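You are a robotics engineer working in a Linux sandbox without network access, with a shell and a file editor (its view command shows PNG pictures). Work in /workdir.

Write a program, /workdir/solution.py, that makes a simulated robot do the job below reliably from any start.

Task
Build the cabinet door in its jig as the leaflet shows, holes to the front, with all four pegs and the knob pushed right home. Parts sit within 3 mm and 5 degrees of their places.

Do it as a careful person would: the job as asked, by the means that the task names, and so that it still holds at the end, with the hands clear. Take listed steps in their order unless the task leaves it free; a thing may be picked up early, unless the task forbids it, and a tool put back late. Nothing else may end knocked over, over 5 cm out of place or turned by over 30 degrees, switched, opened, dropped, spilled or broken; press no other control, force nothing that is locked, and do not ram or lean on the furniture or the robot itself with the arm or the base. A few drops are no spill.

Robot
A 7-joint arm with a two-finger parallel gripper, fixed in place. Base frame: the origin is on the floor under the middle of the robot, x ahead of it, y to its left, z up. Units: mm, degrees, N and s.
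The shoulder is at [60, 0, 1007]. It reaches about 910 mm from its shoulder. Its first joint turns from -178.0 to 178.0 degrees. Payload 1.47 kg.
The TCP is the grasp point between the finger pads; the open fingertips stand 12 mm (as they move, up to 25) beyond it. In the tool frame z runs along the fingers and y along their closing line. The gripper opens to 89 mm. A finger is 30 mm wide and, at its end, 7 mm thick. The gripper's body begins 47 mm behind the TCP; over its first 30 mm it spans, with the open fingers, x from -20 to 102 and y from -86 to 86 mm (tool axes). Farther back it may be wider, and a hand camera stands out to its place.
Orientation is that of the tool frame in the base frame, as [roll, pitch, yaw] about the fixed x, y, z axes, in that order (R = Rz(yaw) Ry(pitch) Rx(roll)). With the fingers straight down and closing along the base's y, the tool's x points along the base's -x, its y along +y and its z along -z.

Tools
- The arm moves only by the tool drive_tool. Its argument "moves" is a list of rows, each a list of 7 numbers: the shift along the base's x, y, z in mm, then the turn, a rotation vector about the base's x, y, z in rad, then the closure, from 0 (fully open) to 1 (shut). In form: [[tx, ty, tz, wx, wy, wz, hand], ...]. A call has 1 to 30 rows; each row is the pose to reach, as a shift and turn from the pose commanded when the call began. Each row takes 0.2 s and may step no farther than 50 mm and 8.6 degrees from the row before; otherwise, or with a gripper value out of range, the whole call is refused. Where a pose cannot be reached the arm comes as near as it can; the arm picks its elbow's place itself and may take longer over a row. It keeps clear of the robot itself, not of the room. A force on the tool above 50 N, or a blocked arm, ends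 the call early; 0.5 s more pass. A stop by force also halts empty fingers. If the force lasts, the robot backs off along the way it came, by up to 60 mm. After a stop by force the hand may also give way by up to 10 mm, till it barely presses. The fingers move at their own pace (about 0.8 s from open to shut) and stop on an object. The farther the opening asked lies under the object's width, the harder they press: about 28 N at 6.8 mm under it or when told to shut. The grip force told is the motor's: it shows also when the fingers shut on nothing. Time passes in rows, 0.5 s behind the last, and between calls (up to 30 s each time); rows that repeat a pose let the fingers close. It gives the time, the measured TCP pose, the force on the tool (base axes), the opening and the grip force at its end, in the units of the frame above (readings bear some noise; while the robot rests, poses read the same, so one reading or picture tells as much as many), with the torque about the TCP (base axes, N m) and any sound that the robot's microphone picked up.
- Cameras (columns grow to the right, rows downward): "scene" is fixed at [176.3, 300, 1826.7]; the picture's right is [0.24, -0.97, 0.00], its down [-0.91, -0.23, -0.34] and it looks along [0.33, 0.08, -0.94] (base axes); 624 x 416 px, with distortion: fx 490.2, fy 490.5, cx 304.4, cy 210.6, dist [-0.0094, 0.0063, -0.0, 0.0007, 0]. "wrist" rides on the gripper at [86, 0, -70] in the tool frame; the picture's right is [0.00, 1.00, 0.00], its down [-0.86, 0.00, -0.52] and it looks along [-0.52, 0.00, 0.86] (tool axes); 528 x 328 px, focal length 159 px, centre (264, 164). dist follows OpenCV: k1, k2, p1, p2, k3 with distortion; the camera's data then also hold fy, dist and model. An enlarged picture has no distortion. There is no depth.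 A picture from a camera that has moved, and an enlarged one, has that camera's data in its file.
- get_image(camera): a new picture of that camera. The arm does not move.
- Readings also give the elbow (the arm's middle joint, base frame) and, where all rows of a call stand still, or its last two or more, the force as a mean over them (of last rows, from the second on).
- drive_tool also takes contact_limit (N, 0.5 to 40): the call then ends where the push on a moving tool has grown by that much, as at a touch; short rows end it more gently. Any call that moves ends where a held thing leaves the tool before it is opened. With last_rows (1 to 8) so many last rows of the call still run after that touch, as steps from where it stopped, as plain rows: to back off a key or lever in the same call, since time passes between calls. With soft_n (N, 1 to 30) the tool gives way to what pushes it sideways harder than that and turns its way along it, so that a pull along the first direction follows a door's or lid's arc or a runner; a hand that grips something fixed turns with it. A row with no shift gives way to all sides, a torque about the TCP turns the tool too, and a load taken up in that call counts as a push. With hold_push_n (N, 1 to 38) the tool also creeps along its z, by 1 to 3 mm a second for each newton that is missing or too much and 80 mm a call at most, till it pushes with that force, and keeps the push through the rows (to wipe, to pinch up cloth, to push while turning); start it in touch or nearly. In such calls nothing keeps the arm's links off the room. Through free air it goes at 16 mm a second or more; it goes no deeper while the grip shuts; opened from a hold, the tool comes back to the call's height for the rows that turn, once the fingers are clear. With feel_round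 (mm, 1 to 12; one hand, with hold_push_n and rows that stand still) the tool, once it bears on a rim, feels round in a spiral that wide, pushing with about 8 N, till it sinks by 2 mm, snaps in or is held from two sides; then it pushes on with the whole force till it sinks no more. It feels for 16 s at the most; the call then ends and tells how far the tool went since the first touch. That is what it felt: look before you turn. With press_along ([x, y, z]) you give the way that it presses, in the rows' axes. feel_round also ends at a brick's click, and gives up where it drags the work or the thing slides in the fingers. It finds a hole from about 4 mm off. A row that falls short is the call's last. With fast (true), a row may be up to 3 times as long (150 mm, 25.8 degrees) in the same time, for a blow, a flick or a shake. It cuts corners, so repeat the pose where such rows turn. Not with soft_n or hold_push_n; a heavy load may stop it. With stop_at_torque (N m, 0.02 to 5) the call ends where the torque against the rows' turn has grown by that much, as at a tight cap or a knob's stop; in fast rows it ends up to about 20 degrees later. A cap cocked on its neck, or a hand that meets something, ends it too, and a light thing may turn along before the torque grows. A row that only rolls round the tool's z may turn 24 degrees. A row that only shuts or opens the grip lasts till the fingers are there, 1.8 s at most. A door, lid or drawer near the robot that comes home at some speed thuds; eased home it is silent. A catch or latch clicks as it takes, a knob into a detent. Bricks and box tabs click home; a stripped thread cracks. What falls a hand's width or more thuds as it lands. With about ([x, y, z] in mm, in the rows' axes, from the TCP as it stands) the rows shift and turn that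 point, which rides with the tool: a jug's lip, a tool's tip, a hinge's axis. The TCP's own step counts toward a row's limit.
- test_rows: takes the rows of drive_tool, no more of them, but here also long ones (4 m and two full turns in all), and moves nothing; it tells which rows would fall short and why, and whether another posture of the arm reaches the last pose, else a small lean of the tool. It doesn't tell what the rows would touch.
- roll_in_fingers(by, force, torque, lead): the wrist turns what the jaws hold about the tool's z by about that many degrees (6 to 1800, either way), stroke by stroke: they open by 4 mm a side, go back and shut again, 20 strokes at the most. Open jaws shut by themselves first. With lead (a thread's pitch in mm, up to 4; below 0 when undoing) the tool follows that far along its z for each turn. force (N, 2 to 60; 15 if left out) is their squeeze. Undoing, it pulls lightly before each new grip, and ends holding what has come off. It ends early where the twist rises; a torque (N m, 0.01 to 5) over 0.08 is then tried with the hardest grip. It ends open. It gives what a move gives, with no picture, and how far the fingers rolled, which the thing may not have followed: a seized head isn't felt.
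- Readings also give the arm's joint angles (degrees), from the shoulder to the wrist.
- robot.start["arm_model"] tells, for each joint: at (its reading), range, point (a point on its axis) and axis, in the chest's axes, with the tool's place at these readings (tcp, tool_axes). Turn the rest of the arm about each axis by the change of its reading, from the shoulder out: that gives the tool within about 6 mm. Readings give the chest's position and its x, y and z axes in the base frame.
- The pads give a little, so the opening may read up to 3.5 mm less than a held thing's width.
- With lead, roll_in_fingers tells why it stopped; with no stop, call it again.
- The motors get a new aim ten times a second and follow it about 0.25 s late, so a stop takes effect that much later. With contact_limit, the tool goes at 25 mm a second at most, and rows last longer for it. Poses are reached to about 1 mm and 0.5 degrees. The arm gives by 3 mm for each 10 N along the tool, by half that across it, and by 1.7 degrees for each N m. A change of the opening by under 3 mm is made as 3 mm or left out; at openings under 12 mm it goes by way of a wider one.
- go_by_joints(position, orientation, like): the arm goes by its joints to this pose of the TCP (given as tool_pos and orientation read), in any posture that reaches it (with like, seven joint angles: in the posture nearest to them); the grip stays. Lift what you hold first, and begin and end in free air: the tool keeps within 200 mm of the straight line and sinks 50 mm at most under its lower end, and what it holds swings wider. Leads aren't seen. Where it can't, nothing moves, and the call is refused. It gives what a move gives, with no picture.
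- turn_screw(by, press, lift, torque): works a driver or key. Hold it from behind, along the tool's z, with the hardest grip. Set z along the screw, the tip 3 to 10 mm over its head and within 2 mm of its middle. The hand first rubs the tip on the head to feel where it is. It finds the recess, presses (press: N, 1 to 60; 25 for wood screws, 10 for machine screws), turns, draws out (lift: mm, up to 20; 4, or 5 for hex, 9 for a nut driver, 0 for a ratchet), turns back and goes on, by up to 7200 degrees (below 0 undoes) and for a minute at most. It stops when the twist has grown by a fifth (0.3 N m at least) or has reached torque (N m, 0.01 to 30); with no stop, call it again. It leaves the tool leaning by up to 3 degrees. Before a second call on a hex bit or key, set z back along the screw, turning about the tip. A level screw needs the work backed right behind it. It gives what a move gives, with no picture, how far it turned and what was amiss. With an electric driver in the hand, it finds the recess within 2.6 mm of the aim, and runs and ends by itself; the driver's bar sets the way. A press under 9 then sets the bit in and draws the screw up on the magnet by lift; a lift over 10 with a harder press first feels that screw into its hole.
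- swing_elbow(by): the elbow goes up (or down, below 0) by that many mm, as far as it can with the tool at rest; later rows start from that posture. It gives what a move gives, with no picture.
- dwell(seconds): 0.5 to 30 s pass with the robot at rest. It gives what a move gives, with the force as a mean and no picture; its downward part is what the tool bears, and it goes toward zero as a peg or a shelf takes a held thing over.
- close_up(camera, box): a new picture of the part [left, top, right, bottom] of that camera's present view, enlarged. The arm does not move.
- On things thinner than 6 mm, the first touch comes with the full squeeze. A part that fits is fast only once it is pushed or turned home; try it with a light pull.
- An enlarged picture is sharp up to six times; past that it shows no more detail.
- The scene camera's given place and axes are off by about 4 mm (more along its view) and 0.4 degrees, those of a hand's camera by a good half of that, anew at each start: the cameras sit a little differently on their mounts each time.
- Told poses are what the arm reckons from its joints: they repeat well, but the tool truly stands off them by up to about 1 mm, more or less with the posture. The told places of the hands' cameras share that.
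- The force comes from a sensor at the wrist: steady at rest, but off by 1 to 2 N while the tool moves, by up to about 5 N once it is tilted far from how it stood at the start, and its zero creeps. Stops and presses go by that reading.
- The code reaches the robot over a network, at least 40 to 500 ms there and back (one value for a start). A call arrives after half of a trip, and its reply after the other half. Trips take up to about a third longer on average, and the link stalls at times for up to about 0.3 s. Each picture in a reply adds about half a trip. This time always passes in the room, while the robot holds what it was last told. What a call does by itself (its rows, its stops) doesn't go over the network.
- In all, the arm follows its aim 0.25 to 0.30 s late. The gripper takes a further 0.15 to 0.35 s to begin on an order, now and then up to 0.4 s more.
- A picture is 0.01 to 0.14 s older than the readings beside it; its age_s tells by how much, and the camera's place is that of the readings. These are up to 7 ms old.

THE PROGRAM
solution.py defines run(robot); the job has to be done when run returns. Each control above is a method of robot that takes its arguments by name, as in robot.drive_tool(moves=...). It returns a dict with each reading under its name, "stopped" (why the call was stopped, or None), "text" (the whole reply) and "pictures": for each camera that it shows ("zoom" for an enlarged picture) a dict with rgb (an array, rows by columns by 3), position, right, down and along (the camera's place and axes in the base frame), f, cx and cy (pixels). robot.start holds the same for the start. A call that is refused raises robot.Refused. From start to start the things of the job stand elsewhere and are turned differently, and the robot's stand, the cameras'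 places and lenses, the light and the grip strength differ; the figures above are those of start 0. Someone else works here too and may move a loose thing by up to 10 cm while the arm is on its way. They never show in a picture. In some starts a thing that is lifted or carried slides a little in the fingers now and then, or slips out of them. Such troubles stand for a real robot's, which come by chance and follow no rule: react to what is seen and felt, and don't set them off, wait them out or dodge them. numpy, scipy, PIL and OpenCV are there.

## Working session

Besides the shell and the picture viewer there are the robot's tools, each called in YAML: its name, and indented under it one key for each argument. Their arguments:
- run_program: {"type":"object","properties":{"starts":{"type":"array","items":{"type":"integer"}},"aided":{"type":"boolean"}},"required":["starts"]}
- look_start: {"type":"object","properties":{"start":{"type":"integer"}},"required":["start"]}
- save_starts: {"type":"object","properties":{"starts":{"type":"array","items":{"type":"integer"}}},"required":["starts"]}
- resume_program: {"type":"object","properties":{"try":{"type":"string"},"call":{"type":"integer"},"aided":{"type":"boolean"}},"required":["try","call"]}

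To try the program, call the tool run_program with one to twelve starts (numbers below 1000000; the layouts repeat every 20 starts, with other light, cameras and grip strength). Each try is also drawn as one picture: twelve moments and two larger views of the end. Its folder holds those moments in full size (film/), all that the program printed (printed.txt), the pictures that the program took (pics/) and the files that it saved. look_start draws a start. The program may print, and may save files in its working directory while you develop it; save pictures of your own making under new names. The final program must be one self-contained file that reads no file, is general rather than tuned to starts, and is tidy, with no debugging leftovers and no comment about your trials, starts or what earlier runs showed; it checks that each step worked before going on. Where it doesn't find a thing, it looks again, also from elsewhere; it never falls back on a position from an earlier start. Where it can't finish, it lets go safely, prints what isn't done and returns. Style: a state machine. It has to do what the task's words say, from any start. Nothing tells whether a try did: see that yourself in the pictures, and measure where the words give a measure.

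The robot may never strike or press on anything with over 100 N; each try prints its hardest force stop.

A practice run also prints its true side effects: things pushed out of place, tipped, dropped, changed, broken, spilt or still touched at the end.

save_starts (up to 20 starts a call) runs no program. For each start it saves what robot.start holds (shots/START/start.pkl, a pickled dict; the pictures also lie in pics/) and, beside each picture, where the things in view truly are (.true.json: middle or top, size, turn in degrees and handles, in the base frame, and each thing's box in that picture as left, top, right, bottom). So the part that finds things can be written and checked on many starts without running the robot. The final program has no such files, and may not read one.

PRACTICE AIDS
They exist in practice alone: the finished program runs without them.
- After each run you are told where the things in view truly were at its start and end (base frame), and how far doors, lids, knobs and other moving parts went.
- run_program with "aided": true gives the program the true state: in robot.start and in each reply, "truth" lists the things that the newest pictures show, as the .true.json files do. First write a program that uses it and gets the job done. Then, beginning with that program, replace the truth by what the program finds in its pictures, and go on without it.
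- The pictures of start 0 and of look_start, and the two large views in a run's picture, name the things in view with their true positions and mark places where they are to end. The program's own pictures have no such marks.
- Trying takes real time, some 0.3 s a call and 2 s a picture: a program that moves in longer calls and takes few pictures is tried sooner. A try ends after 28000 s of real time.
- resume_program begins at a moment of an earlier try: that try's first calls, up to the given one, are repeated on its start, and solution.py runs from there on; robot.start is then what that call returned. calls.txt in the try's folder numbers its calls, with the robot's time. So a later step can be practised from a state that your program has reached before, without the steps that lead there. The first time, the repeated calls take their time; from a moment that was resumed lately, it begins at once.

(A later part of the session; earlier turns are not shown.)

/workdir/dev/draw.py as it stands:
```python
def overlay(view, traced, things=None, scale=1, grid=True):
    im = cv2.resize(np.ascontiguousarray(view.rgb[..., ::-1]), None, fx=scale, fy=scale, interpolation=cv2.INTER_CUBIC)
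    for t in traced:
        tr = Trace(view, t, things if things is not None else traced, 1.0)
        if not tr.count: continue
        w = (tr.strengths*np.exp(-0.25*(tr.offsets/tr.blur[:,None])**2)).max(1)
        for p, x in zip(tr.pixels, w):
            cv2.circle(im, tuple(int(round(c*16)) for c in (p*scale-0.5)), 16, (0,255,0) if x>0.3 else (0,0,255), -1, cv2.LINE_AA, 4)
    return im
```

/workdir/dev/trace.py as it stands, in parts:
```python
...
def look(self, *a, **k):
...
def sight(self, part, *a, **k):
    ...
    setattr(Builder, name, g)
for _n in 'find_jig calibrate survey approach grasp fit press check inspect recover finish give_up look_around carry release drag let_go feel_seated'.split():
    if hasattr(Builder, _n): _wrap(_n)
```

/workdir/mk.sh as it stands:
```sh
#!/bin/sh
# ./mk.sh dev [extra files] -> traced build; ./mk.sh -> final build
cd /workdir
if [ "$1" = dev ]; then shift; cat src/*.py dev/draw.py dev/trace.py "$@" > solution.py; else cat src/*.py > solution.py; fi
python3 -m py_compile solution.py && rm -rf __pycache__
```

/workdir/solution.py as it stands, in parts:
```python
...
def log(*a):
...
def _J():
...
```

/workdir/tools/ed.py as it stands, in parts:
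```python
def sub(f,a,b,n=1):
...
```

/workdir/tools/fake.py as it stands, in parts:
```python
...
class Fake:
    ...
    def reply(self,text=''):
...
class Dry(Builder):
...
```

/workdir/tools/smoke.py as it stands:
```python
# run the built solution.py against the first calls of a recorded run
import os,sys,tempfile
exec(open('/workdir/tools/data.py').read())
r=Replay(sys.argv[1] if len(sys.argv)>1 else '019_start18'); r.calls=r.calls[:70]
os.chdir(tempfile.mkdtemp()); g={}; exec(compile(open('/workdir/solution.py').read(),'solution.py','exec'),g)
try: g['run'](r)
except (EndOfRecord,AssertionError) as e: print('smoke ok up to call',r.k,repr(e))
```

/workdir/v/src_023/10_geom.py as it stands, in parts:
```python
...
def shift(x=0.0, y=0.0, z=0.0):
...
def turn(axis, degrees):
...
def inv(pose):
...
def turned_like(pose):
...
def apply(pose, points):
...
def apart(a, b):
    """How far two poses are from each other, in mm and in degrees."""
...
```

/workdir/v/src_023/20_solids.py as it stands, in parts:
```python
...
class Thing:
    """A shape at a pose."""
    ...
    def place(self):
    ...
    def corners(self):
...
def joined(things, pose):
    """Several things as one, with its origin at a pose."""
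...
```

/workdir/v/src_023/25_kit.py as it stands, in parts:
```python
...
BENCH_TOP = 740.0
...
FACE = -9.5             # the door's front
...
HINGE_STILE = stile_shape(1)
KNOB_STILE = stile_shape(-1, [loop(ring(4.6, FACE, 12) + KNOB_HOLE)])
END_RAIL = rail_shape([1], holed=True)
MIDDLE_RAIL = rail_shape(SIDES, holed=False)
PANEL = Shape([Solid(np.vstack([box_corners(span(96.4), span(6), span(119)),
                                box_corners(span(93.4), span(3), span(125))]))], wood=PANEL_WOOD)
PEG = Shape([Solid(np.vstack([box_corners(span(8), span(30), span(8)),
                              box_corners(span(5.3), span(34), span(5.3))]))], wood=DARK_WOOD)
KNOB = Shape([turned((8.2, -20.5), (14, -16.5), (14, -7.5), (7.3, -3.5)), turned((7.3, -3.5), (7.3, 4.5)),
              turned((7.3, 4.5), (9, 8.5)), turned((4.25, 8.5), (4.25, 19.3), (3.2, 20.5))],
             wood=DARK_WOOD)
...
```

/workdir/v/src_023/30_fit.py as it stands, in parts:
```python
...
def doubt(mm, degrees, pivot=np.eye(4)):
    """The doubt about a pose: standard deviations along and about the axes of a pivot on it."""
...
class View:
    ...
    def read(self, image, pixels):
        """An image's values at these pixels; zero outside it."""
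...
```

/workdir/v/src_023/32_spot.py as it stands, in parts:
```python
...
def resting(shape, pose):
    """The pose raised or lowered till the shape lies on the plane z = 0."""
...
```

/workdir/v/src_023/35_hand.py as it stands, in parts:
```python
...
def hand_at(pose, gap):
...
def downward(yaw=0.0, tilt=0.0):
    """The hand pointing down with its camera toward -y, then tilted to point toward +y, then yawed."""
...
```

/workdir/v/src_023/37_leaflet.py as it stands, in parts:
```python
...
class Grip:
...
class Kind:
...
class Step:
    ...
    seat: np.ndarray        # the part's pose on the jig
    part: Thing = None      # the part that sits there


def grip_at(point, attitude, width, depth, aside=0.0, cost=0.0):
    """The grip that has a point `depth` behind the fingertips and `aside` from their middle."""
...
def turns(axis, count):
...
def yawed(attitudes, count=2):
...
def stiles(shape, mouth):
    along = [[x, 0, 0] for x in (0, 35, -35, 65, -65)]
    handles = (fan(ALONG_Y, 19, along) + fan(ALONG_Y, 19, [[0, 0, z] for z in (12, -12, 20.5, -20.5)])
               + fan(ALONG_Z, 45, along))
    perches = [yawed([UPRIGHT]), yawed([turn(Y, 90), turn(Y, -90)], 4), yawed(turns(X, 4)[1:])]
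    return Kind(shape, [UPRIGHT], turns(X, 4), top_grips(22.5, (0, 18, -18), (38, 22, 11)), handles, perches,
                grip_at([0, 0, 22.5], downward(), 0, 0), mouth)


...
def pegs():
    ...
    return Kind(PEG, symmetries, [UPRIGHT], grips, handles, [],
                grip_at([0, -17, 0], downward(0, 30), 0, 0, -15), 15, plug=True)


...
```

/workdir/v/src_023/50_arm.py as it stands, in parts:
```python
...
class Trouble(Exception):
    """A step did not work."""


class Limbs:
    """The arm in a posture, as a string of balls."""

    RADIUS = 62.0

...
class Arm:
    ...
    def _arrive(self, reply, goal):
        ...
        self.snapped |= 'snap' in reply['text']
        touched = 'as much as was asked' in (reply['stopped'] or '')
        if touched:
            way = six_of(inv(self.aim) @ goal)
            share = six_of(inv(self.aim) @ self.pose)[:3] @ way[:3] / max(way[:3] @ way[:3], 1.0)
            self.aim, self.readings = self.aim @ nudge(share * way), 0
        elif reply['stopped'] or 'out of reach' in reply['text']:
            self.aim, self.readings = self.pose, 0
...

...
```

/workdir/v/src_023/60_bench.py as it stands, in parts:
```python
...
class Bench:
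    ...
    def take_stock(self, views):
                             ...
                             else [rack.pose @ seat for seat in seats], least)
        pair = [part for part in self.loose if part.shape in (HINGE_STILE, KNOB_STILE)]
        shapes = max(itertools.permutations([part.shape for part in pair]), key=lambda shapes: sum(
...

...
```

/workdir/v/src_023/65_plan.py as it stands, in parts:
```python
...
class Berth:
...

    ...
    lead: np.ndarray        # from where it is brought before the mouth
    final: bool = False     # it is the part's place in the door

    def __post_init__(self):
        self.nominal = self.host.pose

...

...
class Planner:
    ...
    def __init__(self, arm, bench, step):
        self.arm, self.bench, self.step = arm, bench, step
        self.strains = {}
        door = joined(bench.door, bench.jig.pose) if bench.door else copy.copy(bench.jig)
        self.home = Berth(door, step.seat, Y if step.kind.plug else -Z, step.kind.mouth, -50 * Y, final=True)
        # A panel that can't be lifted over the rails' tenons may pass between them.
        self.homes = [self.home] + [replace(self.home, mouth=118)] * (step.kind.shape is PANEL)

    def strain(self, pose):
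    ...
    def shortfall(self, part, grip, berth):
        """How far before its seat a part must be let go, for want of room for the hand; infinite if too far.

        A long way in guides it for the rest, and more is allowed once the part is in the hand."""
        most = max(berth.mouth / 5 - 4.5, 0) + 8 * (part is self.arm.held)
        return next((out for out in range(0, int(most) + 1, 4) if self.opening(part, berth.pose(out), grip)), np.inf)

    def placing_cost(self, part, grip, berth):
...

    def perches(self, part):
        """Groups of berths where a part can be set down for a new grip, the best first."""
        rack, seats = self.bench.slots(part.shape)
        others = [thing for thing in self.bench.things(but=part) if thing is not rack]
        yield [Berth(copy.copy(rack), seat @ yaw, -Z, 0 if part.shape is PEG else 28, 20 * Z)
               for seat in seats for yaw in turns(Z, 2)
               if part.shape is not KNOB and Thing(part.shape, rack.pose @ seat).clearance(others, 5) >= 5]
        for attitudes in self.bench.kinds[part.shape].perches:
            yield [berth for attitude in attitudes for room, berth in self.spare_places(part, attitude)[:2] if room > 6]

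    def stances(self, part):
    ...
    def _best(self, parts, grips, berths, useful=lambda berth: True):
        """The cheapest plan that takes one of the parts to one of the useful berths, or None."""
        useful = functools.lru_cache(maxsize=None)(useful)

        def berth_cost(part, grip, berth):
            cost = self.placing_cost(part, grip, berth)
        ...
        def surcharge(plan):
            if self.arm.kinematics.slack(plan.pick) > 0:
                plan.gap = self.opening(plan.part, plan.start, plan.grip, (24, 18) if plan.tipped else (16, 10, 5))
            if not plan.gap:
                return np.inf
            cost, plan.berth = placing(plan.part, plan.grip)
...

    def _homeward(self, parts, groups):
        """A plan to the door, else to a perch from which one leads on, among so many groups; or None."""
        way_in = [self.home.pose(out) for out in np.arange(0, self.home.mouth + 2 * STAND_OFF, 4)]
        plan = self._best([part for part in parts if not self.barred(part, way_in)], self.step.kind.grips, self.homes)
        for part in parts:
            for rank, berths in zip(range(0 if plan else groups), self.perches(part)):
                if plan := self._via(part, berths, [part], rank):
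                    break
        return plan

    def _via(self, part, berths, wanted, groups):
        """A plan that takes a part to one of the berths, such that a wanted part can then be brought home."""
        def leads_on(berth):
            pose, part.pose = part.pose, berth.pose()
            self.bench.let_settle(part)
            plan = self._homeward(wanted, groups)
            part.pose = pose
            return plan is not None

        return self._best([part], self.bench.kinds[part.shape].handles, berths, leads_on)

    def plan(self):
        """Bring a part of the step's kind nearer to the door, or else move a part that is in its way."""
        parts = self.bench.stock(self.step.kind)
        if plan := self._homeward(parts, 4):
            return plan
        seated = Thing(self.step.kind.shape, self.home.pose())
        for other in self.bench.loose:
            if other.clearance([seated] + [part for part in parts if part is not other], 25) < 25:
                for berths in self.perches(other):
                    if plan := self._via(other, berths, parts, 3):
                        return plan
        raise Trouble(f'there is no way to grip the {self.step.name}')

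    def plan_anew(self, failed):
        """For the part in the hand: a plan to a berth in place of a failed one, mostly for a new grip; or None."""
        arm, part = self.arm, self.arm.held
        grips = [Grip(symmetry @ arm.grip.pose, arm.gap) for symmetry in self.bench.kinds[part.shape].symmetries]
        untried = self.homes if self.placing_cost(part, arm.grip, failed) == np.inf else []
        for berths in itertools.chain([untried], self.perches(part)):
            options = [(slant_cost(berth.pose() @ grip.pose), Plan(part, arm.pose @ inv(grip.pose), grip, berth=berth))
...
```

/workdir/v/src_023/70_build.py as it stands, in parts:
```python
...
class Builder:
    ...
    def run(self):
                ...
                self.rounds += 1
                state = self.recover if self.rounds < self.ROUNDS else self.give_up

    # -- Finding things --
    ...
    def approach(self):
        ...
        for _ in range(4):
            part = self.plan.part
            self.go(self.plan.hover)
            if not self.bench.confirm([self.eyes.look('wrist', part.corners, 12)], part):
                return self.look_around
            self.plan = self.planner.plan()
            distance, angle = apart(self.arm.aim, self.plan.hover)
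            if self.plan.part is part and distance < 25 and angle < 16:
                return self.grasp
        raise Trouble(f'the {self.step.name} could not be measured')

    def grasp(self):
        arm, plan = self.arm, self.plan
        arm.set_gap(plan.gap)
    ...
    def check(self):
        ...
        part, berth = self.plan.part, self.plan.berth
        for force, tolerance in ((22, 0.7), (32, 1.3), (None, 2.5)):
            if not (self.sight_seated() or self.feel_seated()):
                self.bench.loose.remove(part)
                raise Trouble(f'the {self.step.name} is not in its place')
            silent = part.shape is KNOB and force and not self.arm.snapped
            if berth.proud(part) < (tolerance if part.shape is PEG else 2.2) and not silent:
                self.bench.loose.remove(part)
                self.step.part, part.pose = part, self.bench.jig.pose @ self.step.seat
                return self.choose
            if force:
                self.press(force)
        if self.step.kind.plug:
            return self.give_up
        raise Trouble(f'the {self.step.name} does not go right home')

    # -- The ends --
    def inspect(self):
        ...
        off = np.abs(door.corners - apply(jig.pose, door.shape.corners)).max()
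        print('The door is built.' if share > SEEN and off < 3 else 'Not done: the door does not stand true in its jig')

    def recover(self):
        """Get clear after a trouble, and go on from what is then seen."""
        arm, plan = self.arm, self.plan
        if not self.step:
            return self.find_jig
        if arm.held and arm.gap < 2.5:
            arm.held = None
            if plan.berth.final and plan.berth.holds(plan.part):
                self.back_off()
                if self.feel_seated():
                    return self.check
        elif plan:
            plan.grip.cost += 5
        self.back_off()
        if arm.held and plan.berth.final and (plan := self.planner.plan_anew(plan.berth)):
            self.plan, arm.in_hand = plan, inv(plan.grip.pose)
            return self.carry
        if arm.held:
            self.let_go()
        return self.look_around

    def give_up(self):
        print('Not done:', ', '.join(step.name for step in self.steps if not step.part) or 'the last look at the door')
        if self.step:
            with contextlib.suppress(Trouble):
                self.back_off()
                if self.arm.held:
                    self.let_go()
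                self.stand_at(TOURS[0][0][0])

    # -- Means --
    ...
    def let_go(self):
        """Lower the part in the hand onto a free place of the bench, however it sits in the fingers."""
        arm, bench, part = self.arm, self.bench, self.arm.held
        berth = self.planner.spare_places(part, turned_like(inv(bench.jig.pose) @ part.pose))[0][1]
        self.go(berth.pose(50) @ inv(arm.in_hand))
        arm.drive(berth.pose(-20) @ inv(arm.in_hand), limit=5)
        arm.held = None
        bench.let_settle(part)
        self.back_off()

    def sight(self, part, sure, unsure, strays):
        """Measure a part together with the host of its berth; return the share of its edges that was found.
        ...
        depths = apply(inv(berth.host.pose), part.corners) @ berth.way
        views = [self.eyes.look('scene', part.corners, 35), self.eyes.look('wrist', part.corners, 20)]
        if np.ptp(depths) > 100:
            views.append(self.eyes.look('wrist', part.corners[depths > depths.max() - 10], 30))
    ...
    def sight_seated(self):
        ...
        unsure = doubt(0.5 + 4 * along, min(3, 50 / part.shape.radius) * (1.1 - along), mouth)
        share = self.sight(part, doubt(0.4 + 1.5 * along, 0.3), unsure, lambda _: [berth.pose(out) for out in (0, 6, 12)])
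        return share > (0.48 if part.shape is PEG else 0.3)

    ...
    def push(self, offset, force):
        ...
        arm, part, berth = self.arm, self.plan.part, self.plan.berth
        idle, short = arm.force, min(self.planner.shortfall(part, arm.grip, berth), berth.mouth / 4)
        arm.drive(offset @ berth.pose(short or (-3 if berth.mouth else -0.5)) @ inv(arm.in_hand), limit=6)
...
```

```bash
cd /workdir && python3 - <<'EOF'
exec(open('/workdir/tools/ed.py').read())
# ---- arm: slips
sub('src/50_arm.py','''    """A step did not work."""

''','''    """A step did not work."""


class Slip(Trouble):
    """What the fingers held has left them."""

''')
sub('src/50_arm.py','''        touched = 'as much as was asked' in (reply['stopped'] or '')
        if touched:
''','''        touched = 'as much as was asked' in (reply['stopped'] or '')
        if self.held and (self.gap < 2 or 'left the tool' in reply['text']):
            self.aim, self.readings, self.held = self.pose, 0, None
            raise Slip('the part has left the fingers')
        if touched:
''')
# ---- leaflet
sub('src/37_leaflet.py','''    handles = (fan(ALONG_Y, 19, along) + fan(ALONG_Y, 19, [[0, 0, z] for z in (12, -12, 20.5, -20.5)])
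               + fan(ALONG_Z, 45, along))
    perches = [yawed([UPRIGHT]), yawed([turn(Y, 90), turn(Y, -90)], 4), yawed(turns(X, 4)[1:])]
    return Kind(shape, [UPRIGHT], turns(X, 4), top_grips(22.5, (0, 18, -18), (38, 22, 11)), handles, perches,
                grip_at([0, 0, 22.5], downward(), 0, 0), mouth)
''','''    wide = fan(ALONG_Z, 45, along, cost=20)
    handles = fan(ALONG_Y, 19, along) + fan(ALONG_Y, 19, [[0, 0, z] for z in (12, -12, 20.5, -20.5)]) + wide
    perches = [yawed([UPRIGHT]), yawed([turn(X, 90), turn(X, -90)])]
    return Kind(shape, [UPRIGHT], turns(X, 4), top_grips(22.5, (0, 18, -18), (38, 22, 11)) + wide, handles, perches,
                grip_at([0, 0, 22.5], downward(), 0, 0), mouth)
''')
sub('src/37_leaflet.py','''    part: Thing = None      # the part that sits there
''','''    part: Thing = None      # the part that sits there
    done: bool = False      # it was seen to be right home
''')
sub('src/37_leaflet.py',"grip_at([0, -17, 0], downward(0, 30), 0, 0, -15), 15, plug=True)","grip_at([0, -17, -1], downward(0, 30), 0, 0, -15), 15, plug=True)")
sub('src/25_kit.py','''END_RAIL = rail_shape''','''STILES = (HINGE_STILE, KNOB_STILE)
END_RAIL = rail_shape''')
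sub('src/60_bench.py',"part.shape in (HINGE_STILE, KNOB_STILE)]","part.shape in STILES]")
# ---- planner
sub('src/65_plan.py','''    final: bool = False     # it is the part's place in the door
''','''    final: bool = False     # it is the part's place in the door
    early: float = 0.0      # how far before the seat the part may be let go
''')
sub('src/65_plan.py','''        self.strains = {}
        door = joined(bench.door, bench.jig.pose) if bench.door else copy.copy(bench.jig)
        self.home = Berth(door, step.seat, Y if step.kind.plug else -Z, step.kind.mouth, -50 * Y, final=True)
        # A panel that can't be lifted over the rails' tenons may pass between them.
        self.homes = [self.home] + [replace(self.home, mouth=118)] * (step.kind.shape is PANEL)
''','''        self.strains, self.openings, self.failed = {}, {}, []
        door = joined(bench.door, bench.jig.pose) if bench.door else copy.copy(bench.jig)
        self.home = Berth(door, step.seat, Y if step.kind.plug else -Z, step.kind.mouth, -50 * Y, final=True)
        self.homes = [self.home]
        if step.kind.shape is PANEL:        # if it can't be lifted over the rails' tenons, it may pass between them
            self.home.early = 24
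            self.homes.append(replace(self.home, mouth=118, early=18))
        if step.kind.shape is KNOB_STILE:   # with a finger under it, it can be set on the tenons' ends
            self.homes.append(replace(self.home, early=18))
''')
sub('src/65_plan.py','''        """How far before its seat a part must be let go, for want of room for the hand; infinite if too far.

        A long way in guides it for the rest, and more is allowed once the part is in the hand."""
        most = max(berth.mouth / 5 - 4.5, 0) + 8 * (part is self.arm.held)
        return next((out for out in range(0, int(most) + 1, 4) if self.opening(part, berth.pose(out), grip)), np.inf)
''','''        """How far before its seat a part must be let go, for want of room for the hand; infinite if too far."""
        outs = np.arange(0, berth.early + 1 + 8 * (part is self.arm.held), 3)
        return next((out for out in outs if self.opening(part, berth.pose(out), grip)), np.inf)
''')
sub('src/65_plan.py','''    def perches(self, part):
        """Groups of berths where a part can be set down for a new grip, the best first."""
        rack, seats = self.bench.slots(part.shape)
        others = [thing for thing in self.bench.things(but=part) if thing is not rack]
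        yield [Berth(copy.copy(rack), seat @ yaw, -Z, 0 if part.shape is PEG else 28, 20 * Z)
               for seat in seats for yaw in turns(Z, 2)
               if part.shape is not KNOB and Thing(part.shape, rack.pose @ seat).clearance(others, 5) >= 5]
        for attitudes in self.bench.kinds[part.shape].perches:
            yield [berth for attitude in attitudes for room, berth in self.spare_places(part, attitude)[:2] if room > 6]
''','''    def free_slots(self, part):
        rack, seats = self.bench.slots(part.shape)
        others = [thing for thing in self.bench.things(but=part) if thing is not rack]
        return [Berth(copy.copy(rack), seat @ yaw, -Z, 0 if part.shape is PEG else 28, 20 * Z)
                for seat in seats for yaw in turns(Z, 2)
                if part.shape is not KNOB and Thing(part.shape, rack.pose @ seat).clearance(others, 5) >= 5]

    def ledges(self, part):
        """Berths that leave room for a finger under a stile: the jig's rear blocks, or the rails' tenons."""
        if part.shape is not self.step.kind.shape:
            return []
        if self.bench.door:
            return [replace(self.homes[-1], seat=self.step.seat @ turn(Z, 180), final=False)]
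        leaning = shift(0, 34.5, 80) @ turn(X, -12) @ shift(0, FACE, 22.5)
        return [Berth(copy.copy(self.bench.jig), leaning @ yaw, -Z, 0, 20 * Z) for yaw in turns(Z, 2)]

    def perches(self, part):
        """Groups of berths where a part can be set down for a new grip, the best first."""
        spare = [[berth for attitude in attitudes for room, berth in self.spare_places(part, attitude)[:2] if room > 6]
                 for attitudes in self.bench.kinds[part.shape].perches]
        yield from [spare[0], self.ledges(part), spare[1]] if part.shape in STILES else [self.free_slots(part), *spare]
''')
sub('src/65_plan.py','''            if self.arm.kinematics.slack(plan.pick) > 0:
                plan.gap = self.opening(plan.part, plan.start, plan.grip, (24, 18) if plan.tipped else (16, 10, 5))
            if not plan.gap:
''','''            key = (scene, plan.start.tobytes(), plan.grip)
            if key not in self.openings:
                self.openings[key] = self.arm.kinematics.slack(plan.pick) > 0 and self.opening(
                    plan.part, plan.start, plan.grip, (24, 18) if plan.tipped else (16, 10, 5))
            plan.gap = self.openings[key]
            if not plan.gap:
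''')
sub('src/65_plan.py','''        useful = functools.lru_cache(maxsize=None)(useful)
''','''        useful = functools.lru_cache(maxsize=None)(useful)
        scene = np.array([part.pose for part in self.bench.loose]).tobytes()
''')
s=open('/workdir/src/65_plan.py').read()
i=s.index('    def _homeward(')
s=s[:i]+'''    def _homeward(self, parts, groups):
        """A plan to the door, else to a perch from which one leads on, among so many groups; or None."""
        way_in = [self.home.pose(out) for out in np.arange(0, self.home.mouth + 2 * STAND_OFF, 4)]
        plan = self._best([part for part in parts if not self.barred(part, way_in)], self.step.kind.grips, self.homes)
        for part in parts:
            for rank, berths in zip(range(0 if plan else groups), self.perches(part)):
                if plan := self._via(part, berths, lambda: self._homeward([part], rank)):
                    break
        return plan

    def _leads_on(self, part, berth, sequel):
        """Whether a function finds a plan once a part has been put into a berth."""
        pose, part.pose = part.pose, berth.pose()
        self.bench.let_settle(part)
        plan, part.pose = sequel(), pose
        return plan is not None

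    def _via(self, part, berths, sequel):
        """A plan that takes a part to one of the berths, such that a function then finds a plan; or None."""
        handles = self.bench.kinds[part.shape].handles
        return self._best([part], handles, berths, lambda berth: self._leads_on(part, berth, sequel))

    def _drag(self, part):
        """A plan that slides a part under the shut fingertips to where it has the most room, or None."""
        jig, things, obstacles = self.bench.jig.pose, self.bench.things(but=part), self.bench.obstacles(but=part)

        def room(way):
            moved = Thing(part.shape, shift(*way) @ part.pose)
            return moved.clearance(things, 30) if apply(inv(jig), moved.corners)[:, 1].min() > -200 else -np.inf

        def passable(way, tool):
            return all(room(share * way) > min(room(0 * way), 0) - 1.5 and self.strain(shift(*share * way) @ tool) < 60
                       and hand_at(shift(*share * way) @ tool, 0).clearance(obstacles, 2) > 1.5
                       for share in np.linspace(0, 1, 5))

        top = shift(*part.place[:2], part.corners[:, 2].max()) @ turned_like(jig)
        tools = [top @ grip_at(0 * X, downward(yaw, tilt), 0, 0, 15 * bool(tilt)).pose
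                 for tilt in (0, 15, 30) for yaw in (0, 90, -90, 180)]
        ways = [far * (jig @ yaw)[:3, 0] for yaw in turns(Z, 8) for far in (15, 25, 40, 60, 90, 130)]
        gains = [(room(way) - room(0 * way) - np.linalg.norm(way) / 20, way) for way in ways]
        for (gain, way), tool in itertools.product(sorted(gains, key=first, reverse=True), tools):
            if gain > 2 and passable(way, tool) and self.strain(tool @ shift(z=-HOVER)) < 60:
                berth = Berth(copy.copy(self.bench.jig), inv(jig) @ shift(*way) @ part.pose, -Z, 0, 0 * Z)
                return Plan(part, part.pose, Grip(inv(part.pose) @ tool, 0), berth=berth)
        return None

    def _onward(self, parts):
        """A plan that brings one of the parts nearer to the door, if need be by dragging it; or None."""
        if plan := self._homeward(parts, 3):
            return plan
        for plan in filter(None, map(self._drag, parts)):
            if self._leads_on(plan.part, plan.berth, lambda: self._homeward([plan.part], 2)):
                return plan
        return None

    def plan(self):
        """Bring a part of the step's kind nearer to the door, or else move a part that is in its way."""
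        parts = self.bench.stock(self.step.kind)
        if plan := self._onward(parts):
            return plan
        seated = Thing(self.step.kind.shape, self.home.pose())
        for other in self.bench.loose:
            if other.clearance([seated] + [part for part in parts if part is not other], 45) < 45:
                for berths in self.perches(other):
                    if plan := self._via(other, berths, lambda: self._onward(parts)):
                        return plan
        if plan := next(filter(None, map(self._drag, parts)), None):
            return plan
        raise Trouble(f'there is no way to grip the {self.step.name}')

    def plan_anew(self, failed):
        """For the part in the hand: a plan to a berth in place of a failed one, mostly for a new grip; or None."""
        arm, part = self.arm, self.arm.held
        grips = [Grip(symmetry @ arm.grip.pose, arm.gap) for symmetry in self.bench.kinds[part.shape].symmetries]
        untried = self.homes if failed.final and self.placing_cost(part, arm.grip, failed) == np.inf else []
        self.failed.append(failed.pose())
        for berths in itertools.chain([untried], self.perches(part)) if len(self.failed) < 4 else []:
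            berths = [berth for berth in berths
                      if berth.final or all(apart(berth.pose(), pose)[0] > 9 for pose in self.failed)]
            options = [(slant_cost(berth.pose() @ grip.pose), Plan(part, arm.pose @ inv(grip.pose), grip, berth=berth))
                       for grip in grips for berth in berths]
            if plan := cheapest(options, lambda plan: self.placing_cost(part, plan.grip, plan.berth))[1]:
                return plan
        return None


'''
open('/workdir/src/65_plan.py','w').write(s)
# ---- builder
f='src/70_build.py'
sub(f,'''                state = self.recover if self.rounds < self.ROUNDS else self.give_up
''','''                remedy = self.trace_slip if isinstance(trouble, Slip) else self.recover
                state = remedy if self.rounds < self.ROUNDS else self.give_up
''')
sub(f,'''            part = self.plan.part
            self.go(self.plan.hover)
''','''            part = self.plan.part
            if self.arm.gap > self.plan.gap + 3:
                self.arm.set_gap(self.plan.gap)
            self.go(self.plan.hover)
''')
sub(f,'''                return self.grasp
        raise''','''                return self.grasp if self.plan.gap else self.drag
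        raise''')
sub(f,'''    def grasp(self):
''','''    def drag(self):
        """Slide a part to where the fingers have room to take it."""
        arm, plan = self.arm, self.plan
        arm.set_gap(0)
        arm.drive(plan.hover)
        arm.drive(shift(z=10) @ plan.pick, limit=6)
        if not arm.drive(shift(z=-20) @ plan.pick, pace=2, limit=4):
            arm.drive(shift(*(plan.berth.pose() - plan.start)[:3, 3] - 2 * Z) @ arm.aim, pace=5, limit=20)
            plan.part.pose = plan.berth.pose()
        arm.drive(shift(z=40) @ arm.aim)
        return self.choose

    def grasp(self):
''')
sub(f,'''        for force, tolerance in ((22, 0.7), (32, 1.3), (None, 2.5)):
            if not (self.sight_seated() or self.feel_seated()):
                self.bench.loose.remove(part)
                raise Trouble(f'the {self.step.name} is not in its place')
            silent = part.shape is KNOB and force and not self.arm.snapped
            if berth.proud(part) < (tolerance if part.shape is PEG else 2.2) and not silent:
                self.bench.loose.remove(part)
                self.step.part, part.pose = part, self.bench.jig.pose @ self.step.seat
                return self.choose
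            if force:
                self.press(force)
        if self.step.kind.plug:
            return self.give_up
        raise Trouble(f'the {self.step.name} does not go right home')
''','''        for force, tolerance in ((22, 0.7), (32, 1.3), (32, 2.0), (None, 2.5)):
            if not (self.sight_seated() or self.feel_seated()):
                self.bench.loose.remove(part)
                raise Trouble(f'the {self.step.name} is not in its place')
            silent = part.shape is KNOB and force and not self.arm.snapped
            self.step.done = berth.proud(part) < (tolerance if part.shape is PEG else 2.2) and not silent
            if self.step.done or not force:
                break
            self.press(force)
        if not (self.step.done or self.step.kind.plug):
            raise Trouble(f'the {self.step.name} does not go right home')
        self.bench.loose.remove(part)
        self.step.part, part.pose = part, self.bench.jig.pose @ self.step.seat
        return self.choose
''')
sub(f,'''        print('The door is built.' if share > SEEN and off < 3 else 'Not done: the door does not stand true in its jig')

    def recover(self):
        """Get clear after a trouble, and go on from what is then seen."""
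        arm, plan = self.arm, self.plan
        if not self.step:
            return self.find_jig
        if arm.held and arm.gap < 2.5:
            arm.held = None
            if plan.berth.final and plan.berth.holds(plan.part):
                self.back_off()
                if self.feel_seated():
                    return self.check
        elif plan:
            plan.grip.cost += 5
        self.back_off()
        if arm.held and plan.berth.final and (plan := self.planner.plan_anew(plan.berth)):
            self.plan, arm.in_hand = plan, inv(plan.grip.pose)
            return self.carry
        if arm.held:
            self.let_go()
        return self.look_around

    def give_up(self):
        print('Not done:', ', '.join(step.name for step in self.steps if not step.part) or 'the last look at the door')
        if self.step:
            with contextlib.suppress(Trouble):
                self.back_off()
                if self.arm.held:
                    self.let_go()
                self.stand_at(TOURS[0][0][0])
''','''        left = [f'the {step.name} is not right home' for step in self.steps if not step.done]
        left += ['the door does not stand true in its jig'] * bool(share < SEEN or off > 3)
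        print('Not done: ' + '; '.join(left) if left else 'The door is built.')

    def trace_slip(self):
        """Find out where a part is that has left the fingers: in its berth, or else somewhere on the bench."""
        berth = self.plan.berth
        self.back_off()
        return self.check if berth.final and berth.holds(self.plan.part) and self.feel_seated() else self.look_around

    def recover(self):
        """Get clear after a trouble, and go on from what is then seen."""
        arm, plan = self.arm, self.plan
        if not self.step:
            return self.find_jig
        if plan:
            plan.grip.cost += 5
        self.back_off()
        if arm.held and (plan := self.planner.plan_anew(plan.berth)):
            self.plan, arm.in_hand = plan, inv(plan.grip.pose)
            return self.carry
        self.let_go()
        return self.look_around

    def give_up(self):
        print('Not done:', ', '.join(step.name for step in self.steps if not step.done) or 'the last look at the door')
        for means in (self.back_off, self.let_go, lambda: self.stand_at(TOURS[0][0][0])) if self.step else ():
            with contextlib.suppress(Trouble):
                means()
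''')
sub(f,'''        """Lower the part in the hand onto a free place of the bench, however it sits in the fingers."""
        arm, bench, part = self.arm, self.bench, self.arm.held
        berth = self.planner.spare_places(part, turned_like(inv(bench.jig.pose) @ part.pose))[0][1]
        self.go(berth.pose(50) @ inv(arm.in_hand))
        arm.drive(berth.pose(-20) @ inv(arm.in_hand), limit=5)
        arm.held = None
        bench.let_settle(part)
        self.back_off()
''','''        """Lower what is in the hand onto a free place of the bench, however it sits in the fingers."""
        arm, bench, part = self.arm, self.bench, self.arm.held
        if not part:
            return
        for _, berth in self.planner.spare_places(part, turned_like(inv(bench.jig.pose) @ part.pose))[:8]:
            with contextlib.suppress(Trouble):
                self.go(berth.pose(50) @ inv(arm.in_hand))
                break
        with contextlib.suppress(Trouble):
            arm.drive(shift(z=BENCH_TOP - 20 - part.corners[:, 2].min()) @ arm.aim, limit=5)
        arm.held = None
        bench.let_settle(part)
        self.back_off()
''')
sub(f,'''    def sight(self, part, sure, unsure, strays):''','''    def sight(self, part, sure, unsure, strays, more_views=()):''')
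sub(f,'''self.eyes.look('wrist', part.corners, 20)]
        if np.ptp''','''self.eyes.look('wrist', part.corners, 20), *more_views]
        if np.ptp''')
sub(f,'''        share = self.sight(part, doubt(0.4 + 1.5 * along, 0.3), unsure, lambda _: [berth.pose(out) for out in (0, 6, 12)])
''','''        views = []
        if self.step.kind.plug:     # from straight ahead, a plug that sags looks like one that stands proud
            views.append(self.eyes.look('wrist', part.corners, 20))
            self.arm.drive(shift(*(-70 * np.sign(berth.seat[0, 3]) * berth.nominal[:3, 0])) @ self.arm.aim, limit=6)
        outs = [berth.pose(out) for out in (0, 6, 12, 18)]
        share = self.sight(part, doubt(0.4 + 1.5 * along, 0.3), unsure, lambda _: outs, views)
''')
sub(f,"min(self.planner.shortfall(part, arm.grip, berth), berth.mouth / 4)","min(self.planner.shortfall(part, arm.grip, berth), 0.7 * berth.mouth if berth.early\n                                        else berth.mouth / 4)")
sub('dev/trace.py',"drag let_go feel_seated","drag let_go feel_seated trace_slip")
EOF
cat > tools/flat.py <<'EOF'
# dry runs of the planner with a stile lying flat
import sys
args=sys.argv[1:]; __name__='x'
exec(open('/workdir/tools/fake.py').read())
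def one(s,which,y,roll,yaw=0,x=0):
    b=Dry(s); J=b.bench.jig.pose; bench=b.bench
    for st in b.steps[:6*which]:
        part=bench.stock(st.kind)[0]; bench.loose.remove(part); part.pose=J@st.seat; st.part=part; st.done=True
    st=b.steps[6*which]; part=bench.stock(st.kind)[0]
    part.pose=J@shift(x,y)@resting(part.shape,turn(Z,yaw)@turn(X,roll))
    b.stand_at(TOURS[0][0][0]); t=time.time()
    def choose():
        if st.part: return None
        return Builder.choose(b)
    def drag():
        p=b.plan; b.out.append('DRAG %s tool %s'%(((p.berth.pose()-p.start)[:3,3]@J[:3,:3]).round(),(inv(J)@p.pick)[:3,2].round(1))); b.arm.drive(p.hover); p.part.pose=p.berth.pose(); return choose
    b.choose=b.find_jig=choose; b.drag=drag; b.run()
    print(s,which,y,roll,yaw,'%.0fs'%(time.time()-t),'OK' if st.part else 'FAIL',' | '.join(b.out),flush=True)
for a in args:
    one(*map(int,a.split(',')))
EOF
export OMP_NUM_THREADS=1; (timeout 500 python3 tools/flat.py 3,0,-90,90 3,0,-90,-90 3,0,-70,90  > /tmp/o1 2>&1 & timeout 500 python3 tools/flat.py 3,1,-100,90 3,1,-100,-90 3,1,-70,90 > /tmp/o2 2>&1; wait); cat /tmp/o1 /tmp/o2 | uniq | cut -c1-300
```

```text
3 0 -90 90 0 19s OK HIN c35 g16 18/-179^>79/71 PERCH s0,3 | HIN c0 g16 0/0>0/-180 s0,0
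3 0 -90 -90 0 16s OK HIN c35 g16 18/0^>79/71 PERCH s0,3 | HIN c0 g16 0/0>0/0 s0,0
3 0 -70 90 0 47s OK DRAG [-18. -18.   0.] tool [ 0.  0. -1.] | HIN c35 g16 18/-180v>79/71 PERCH s0,3 | HIN c0 g16 0/180>0/0 s0,0
3 1 -100 90 0 42s OK KNO c50 g16 18/0v>90/108 PERCH s0,8 | KNO c0 g16 0/0>0/-180 s0,0
3 1 -100 -90 0 37s OK KNO c45 g16 0/0>90/89 s0,8
3 1 -70 90 0 65s OK DRAG [  0. -25.   0.] tool [ 0.  0. -1.] | KNO c50 g16 18/0v>90/108 PERCH s0,8 | KNO c0 g16 0/0>0/-180 s0,0
```

```bash
cd /workdir && cat > dev/flat.py <<'EOF'
# ======================= dev: let each stile fall flat by an own release; stop after the knob stile =======================
_F = {'rng': None, 'todo': {0, 6}}
_carry = Builder.carry
@functools.wraps(_carry)
def carry(self):
    arm = self.arm
    if _F['rng'] is None:
        _F['rng'] = np.random.default_rng(int(np.asarray(arm.robot.start['pictures']['scene']['rgb']).sum()) % 100000)
    rng = _F['rng']; k = self.steps.index(self.step)
    if k in _F['todo']:
        _F['todo'].remove(k)
        J = self.bench.jig.pose; part = arm.held
        roll = rng.choice([-1, 1]); y = rng.uniform(-100, -65)
        goal = J @ shift(rng.uniform(-20, 20), y + 10 * roll, (75 if k == 0 or roll > 0 else 260)) @ turn(Z, rng.uniform(-4, 4)) @ turn(X, roll * (35 if k == 0 or roll > 0 else 15))
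        self.go(goal @ inv(arm.in_hand))
        log('** own release of', self.step.name, 'at', apply(inv(_J()), part.place).round(), roll)
        arm.held = None
        arm.set_gap(60); arm.set_gap(0)
        raise Slip('own release')
    return _carry(self)
Builder.carry = carry
_choose = Builder.choose
@functools.wraps(_choose)
def choose(self):
    return None if self.steps[6].part else _choose(self)
Builder.choose = choose
EOF
./mk.sh dev dev/flat.py && python3 -m pyflakes solution.py 2>&1 | grep -v "redefinition\|unused" | head; sed -i "s/'019_start18'/sorted(glob.glob('\/workdir\/runs\/*\/rec1.pkl'))[-1].split('\/')[-2]/" tools/smoke.py
```

```text
python3.13: No module named pyflakes
```

run_program:
  starts: [3]
  aided: true

```text
start 3: the program ran to its end; ended at 628 s after 302 calls; force stops 0; side effects: none; picture: runs/024_start3/film.png
truly, at the start (base frame, mm): hinge stile middle [433.0, 281.0, 762.0], turned -42.0 degrees; knob stile middle [371.0, 244.0, 762.0], turned -45.0 degrees; end rail middle [212.0, 417.0, 829.0], turned -45.0 degrees; middle rail middle [269.0, 474.0, 829.0], turned -45.0 degrees; end rail middle [325.0, 530.0, 829.0], turned 135.0 degrees; door panel middle [636.0, 127.0, 808.0], turned -45.0 degrees; door panel middle [686.0, 177.0, 808.0], turned -45.0 degrees; square peg middle [526.0, 104.0, 766.0], turned -39.0 degrees; square peg middle [566.0, 61.0, 766.0], turned -46.0 degrees; square peg middle [583.0, 46.0, 766.0], turned -45.0 degrees; square peg middle [612.0, 18.0, 766.0], turned -45.0 degrees; wooden knob middle [649.0, -20.0, 772.0], turned -45.0 degrees
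truly, at the end (base frame, mm): hinge stile middle [484.0, 344.0, 802.0], turned -45.0 degrees; knob stile middle [485.0, 344.0, 957.0], turned -45.0 degrees; end rail middle [394.0, 434.0, 880.0], turned -45.0 degrees; middle rail middle [485.0, 344.0, 880.0], turned -45.0 degrees; end rail middle [575.0, 254.0, 880.0], turned 135.0 degrees; door panel middle [439.0, 389.0, 879.0], turned -45.0 degrees; door panel middle [530.0, 298.0, 879.0], turned -45.0 degrees; square peg middle [526.0, 104.0, 766.0], turned -39.0 degrees; square peg middle [566.0, 61.0, 766.0], turned -46.0 degrees; square peg middle [583.0, 46.0, 766.0], turned -45.0 degrees; square peg middle [612.0, 18.0, 766.0], turned -45.0 degrees; wooden knob middle [649.0, -20.0, 772.0], turned -45.0 degrees; leaflet middle [857.0, 301.0, 873.0], turned -48.0 degrees
carry: own release
carry: own release
```

```bash
cd /workdir && grep -n "own release\|^==\|TROUBLE\|stile \[" runs/024_start3/log.txt | cut -c1-170 | head -90
```

```text
1:== find_jig  cpu 1 
7:      TRUE hinge stile [433. 281. 762.] y-42 t90
8:      TRUE knob stile [371. 244. 762.] y-45 t90
16:== calibrate  cpu 3 
22:      TRUE hinge stile [  9.3 -80.8  22. ] y3 t90
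23:      TRUE knob stile [  -8.2 -150.8   22. ] y0 t90
33:== look_around hinge stile cpu 4 
39:      TRUE hinge stile [  7.6 -80.   22. ] y3 t90
40:      TRUE knob stile [ -10.1 -150.    22. ] y0 t90
65:== approach hinge stile cpu 50 
69:== grasp hinge stile cpu 51 grip w19 c0 gap 35 [-0.  0. -1.] HOME
73:      TRUE hinge stile [  7.6 -80.   23. ] y3 t90
75:      TRUE hinge stile [  7.6 -80.   57. ] y3 t90
77:      TRUE hinge stile [  6.9 -80.7 277. ] y3 t90
79:      TRUE hinge stile [-14.4 -65.2 245. ] y2 t125
81:      TRUE hinge stile [-14.4 -63.8  74. ] y2 t125
82:** own release of hinge stile at [-13. -65.  75.] 1
84:      TRUE hinge stile [-10.1 -55.3  22. ] y1 t90
86:== trace_slip hinge stile cpu 55 
89:== look_around hinge stile cpu 55 
99:== approach hinge stile cpu 89 
103:== grasp hinge stile cpu 96 grip w19 c60 gap 35 [ 0.  0. -1.] perch
109:      TRUE hinge stile [-10.1 -55.3  23. ] y1 t89
111:      TRUE hinge stile [-10.1 -55.3  58. ] y1 t90
112:== carry hinge stile cpu 96 
114:      TRUE hinge stile [-10.1 -55.3  82. ] y1 t89
116:      TRUE hinge stile [ -0.2 -94.9  99. ] y0 t89
118:      TRUE hinge stile [ -0.2 -94.9  50. ] y0 t89
120:== fit hinge stile cpu 96 
122:      TRUE hinge stile [  0.5 -94.2  30. ] y0 t89
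125:      TRUE hinge stile [  0.5 -94.2  29. ] y0 t90
127:      TRUE hinge stile [ -0.2 -94.9  23. ] y0 t90
128:== release hinge stile cpu 97 
130:      TRUE hinge stile [ -0.2 -94.9  22. ] y0 t90
132:== approach hinge stile cpu 97 
135:== grasp hinge stile cpu 98 grip w19 c0 gap 35 [ 0.  0. -1.] HOME
141:      TRUE hinge stile [ -0.2 -94.9  57. ] y0 t90
142:== carry hinge stile cpu 98 
144:      TRUE hinge stile [  0.5 -94.2  83. ] y0 t90
146:      TRUE hinge stile [ -0.9 -50.3 108. ] y0 t90
147:      TRUE hinge stile [ -0.9 -50.3 109. ] y0 t90
149:== fit hinge stile cpu 98 
151:      TRUE hinge stile [ -0.3  -0.1 108. ] y0 t90
152:      TRUE hinge stile [ -0.3  -0.1 109. ] y0 t90
156:      TRUE hinge stile [-1.   0.6 63. ] y0 t90
157:== release hinge stile cpu 99 
159:      TRUE hinge stile [-1.   0.6 62. ] y0 t90
161:== check hinge stile cpu 99 
163:== approach left rail cpu 99 
167:== grasp left rail cpu 100 grip w19 c0 gap 35 [ 0. -0. -1.] HOME
174:== carry left rail cpu 100 
182:== fit left rail cpu 104 
190:== release left rail cpu 104 
193:== check left rail cpu 104 
195:== approach middle rail cpu 105 
200:== grasp middle rail cpu 106 grip w19 c0 gap 35 [-0. -0. -1.] HOME
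208:== carry middle rail cpu 106 
217:== fit middle rail cpu 107 
224:== release middle rail cpu 108 
227:== check middle rail cpu 108 
229:== approach right rail cpu 108 
235:== grasp right rail cpu 110 grip w19 c0 gap 35 [-0. -0. -1.] HOME
242:== carry right rail cpu 110 
250:== fit right rail cpu 111 
263:== release right rail cpu 112 
266:== check right rail cpu 112 
268:== approach left panel cpu 113 
274:== grasp left panel cpu 114 grip w6 c0 gap 22 [ 0.  0. -1.] HOME
281:== carry left panel cpu 114 
288:== fit left panel cpu 116 
298:== release left panel cpu 120 
304:== check left panel cpu 120 
306:== approach right panel cpu 121 
311:== grasp right panel cpu 122 grip w6 c3 gap 22 [-0. -0. -1.] HOME
319:== carry right panel cpu 122 
325:== fit right panel cpu 124 
336:== release right panel cpu 128 
340:== check right panel cpu 128 
342:== approach knob stile cpu 131 
347:== grasp knob stile cpu 132 grip w19 c0 gap 35 [-0. -0. -1.] HOME
352:      TRUE knob stile [ -10.1 -150.    23. ] y0 t90
354:      TRUE knob stile [ -10.1 -150.    58. ] y0 t90
356:      TRUE knob stile [ -10.1 -150.   183. ] y0 t90
358:      TRUE knob stile [  7.6 -75.8 100. ] y1 t125
360:      TRUE knob stile [  6.9 -75.1  75. ] y1 t125
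361:** own release of knob stile at [  7. -75.  75.] 1
363:      TRUE knob stile [  7.6 -73.    9. ] y0 t0
365:== trace_slip knob stile cpu 133 
368:== look_around knob stile cpu 133 
378:== approach knob stile cpu 159 
```

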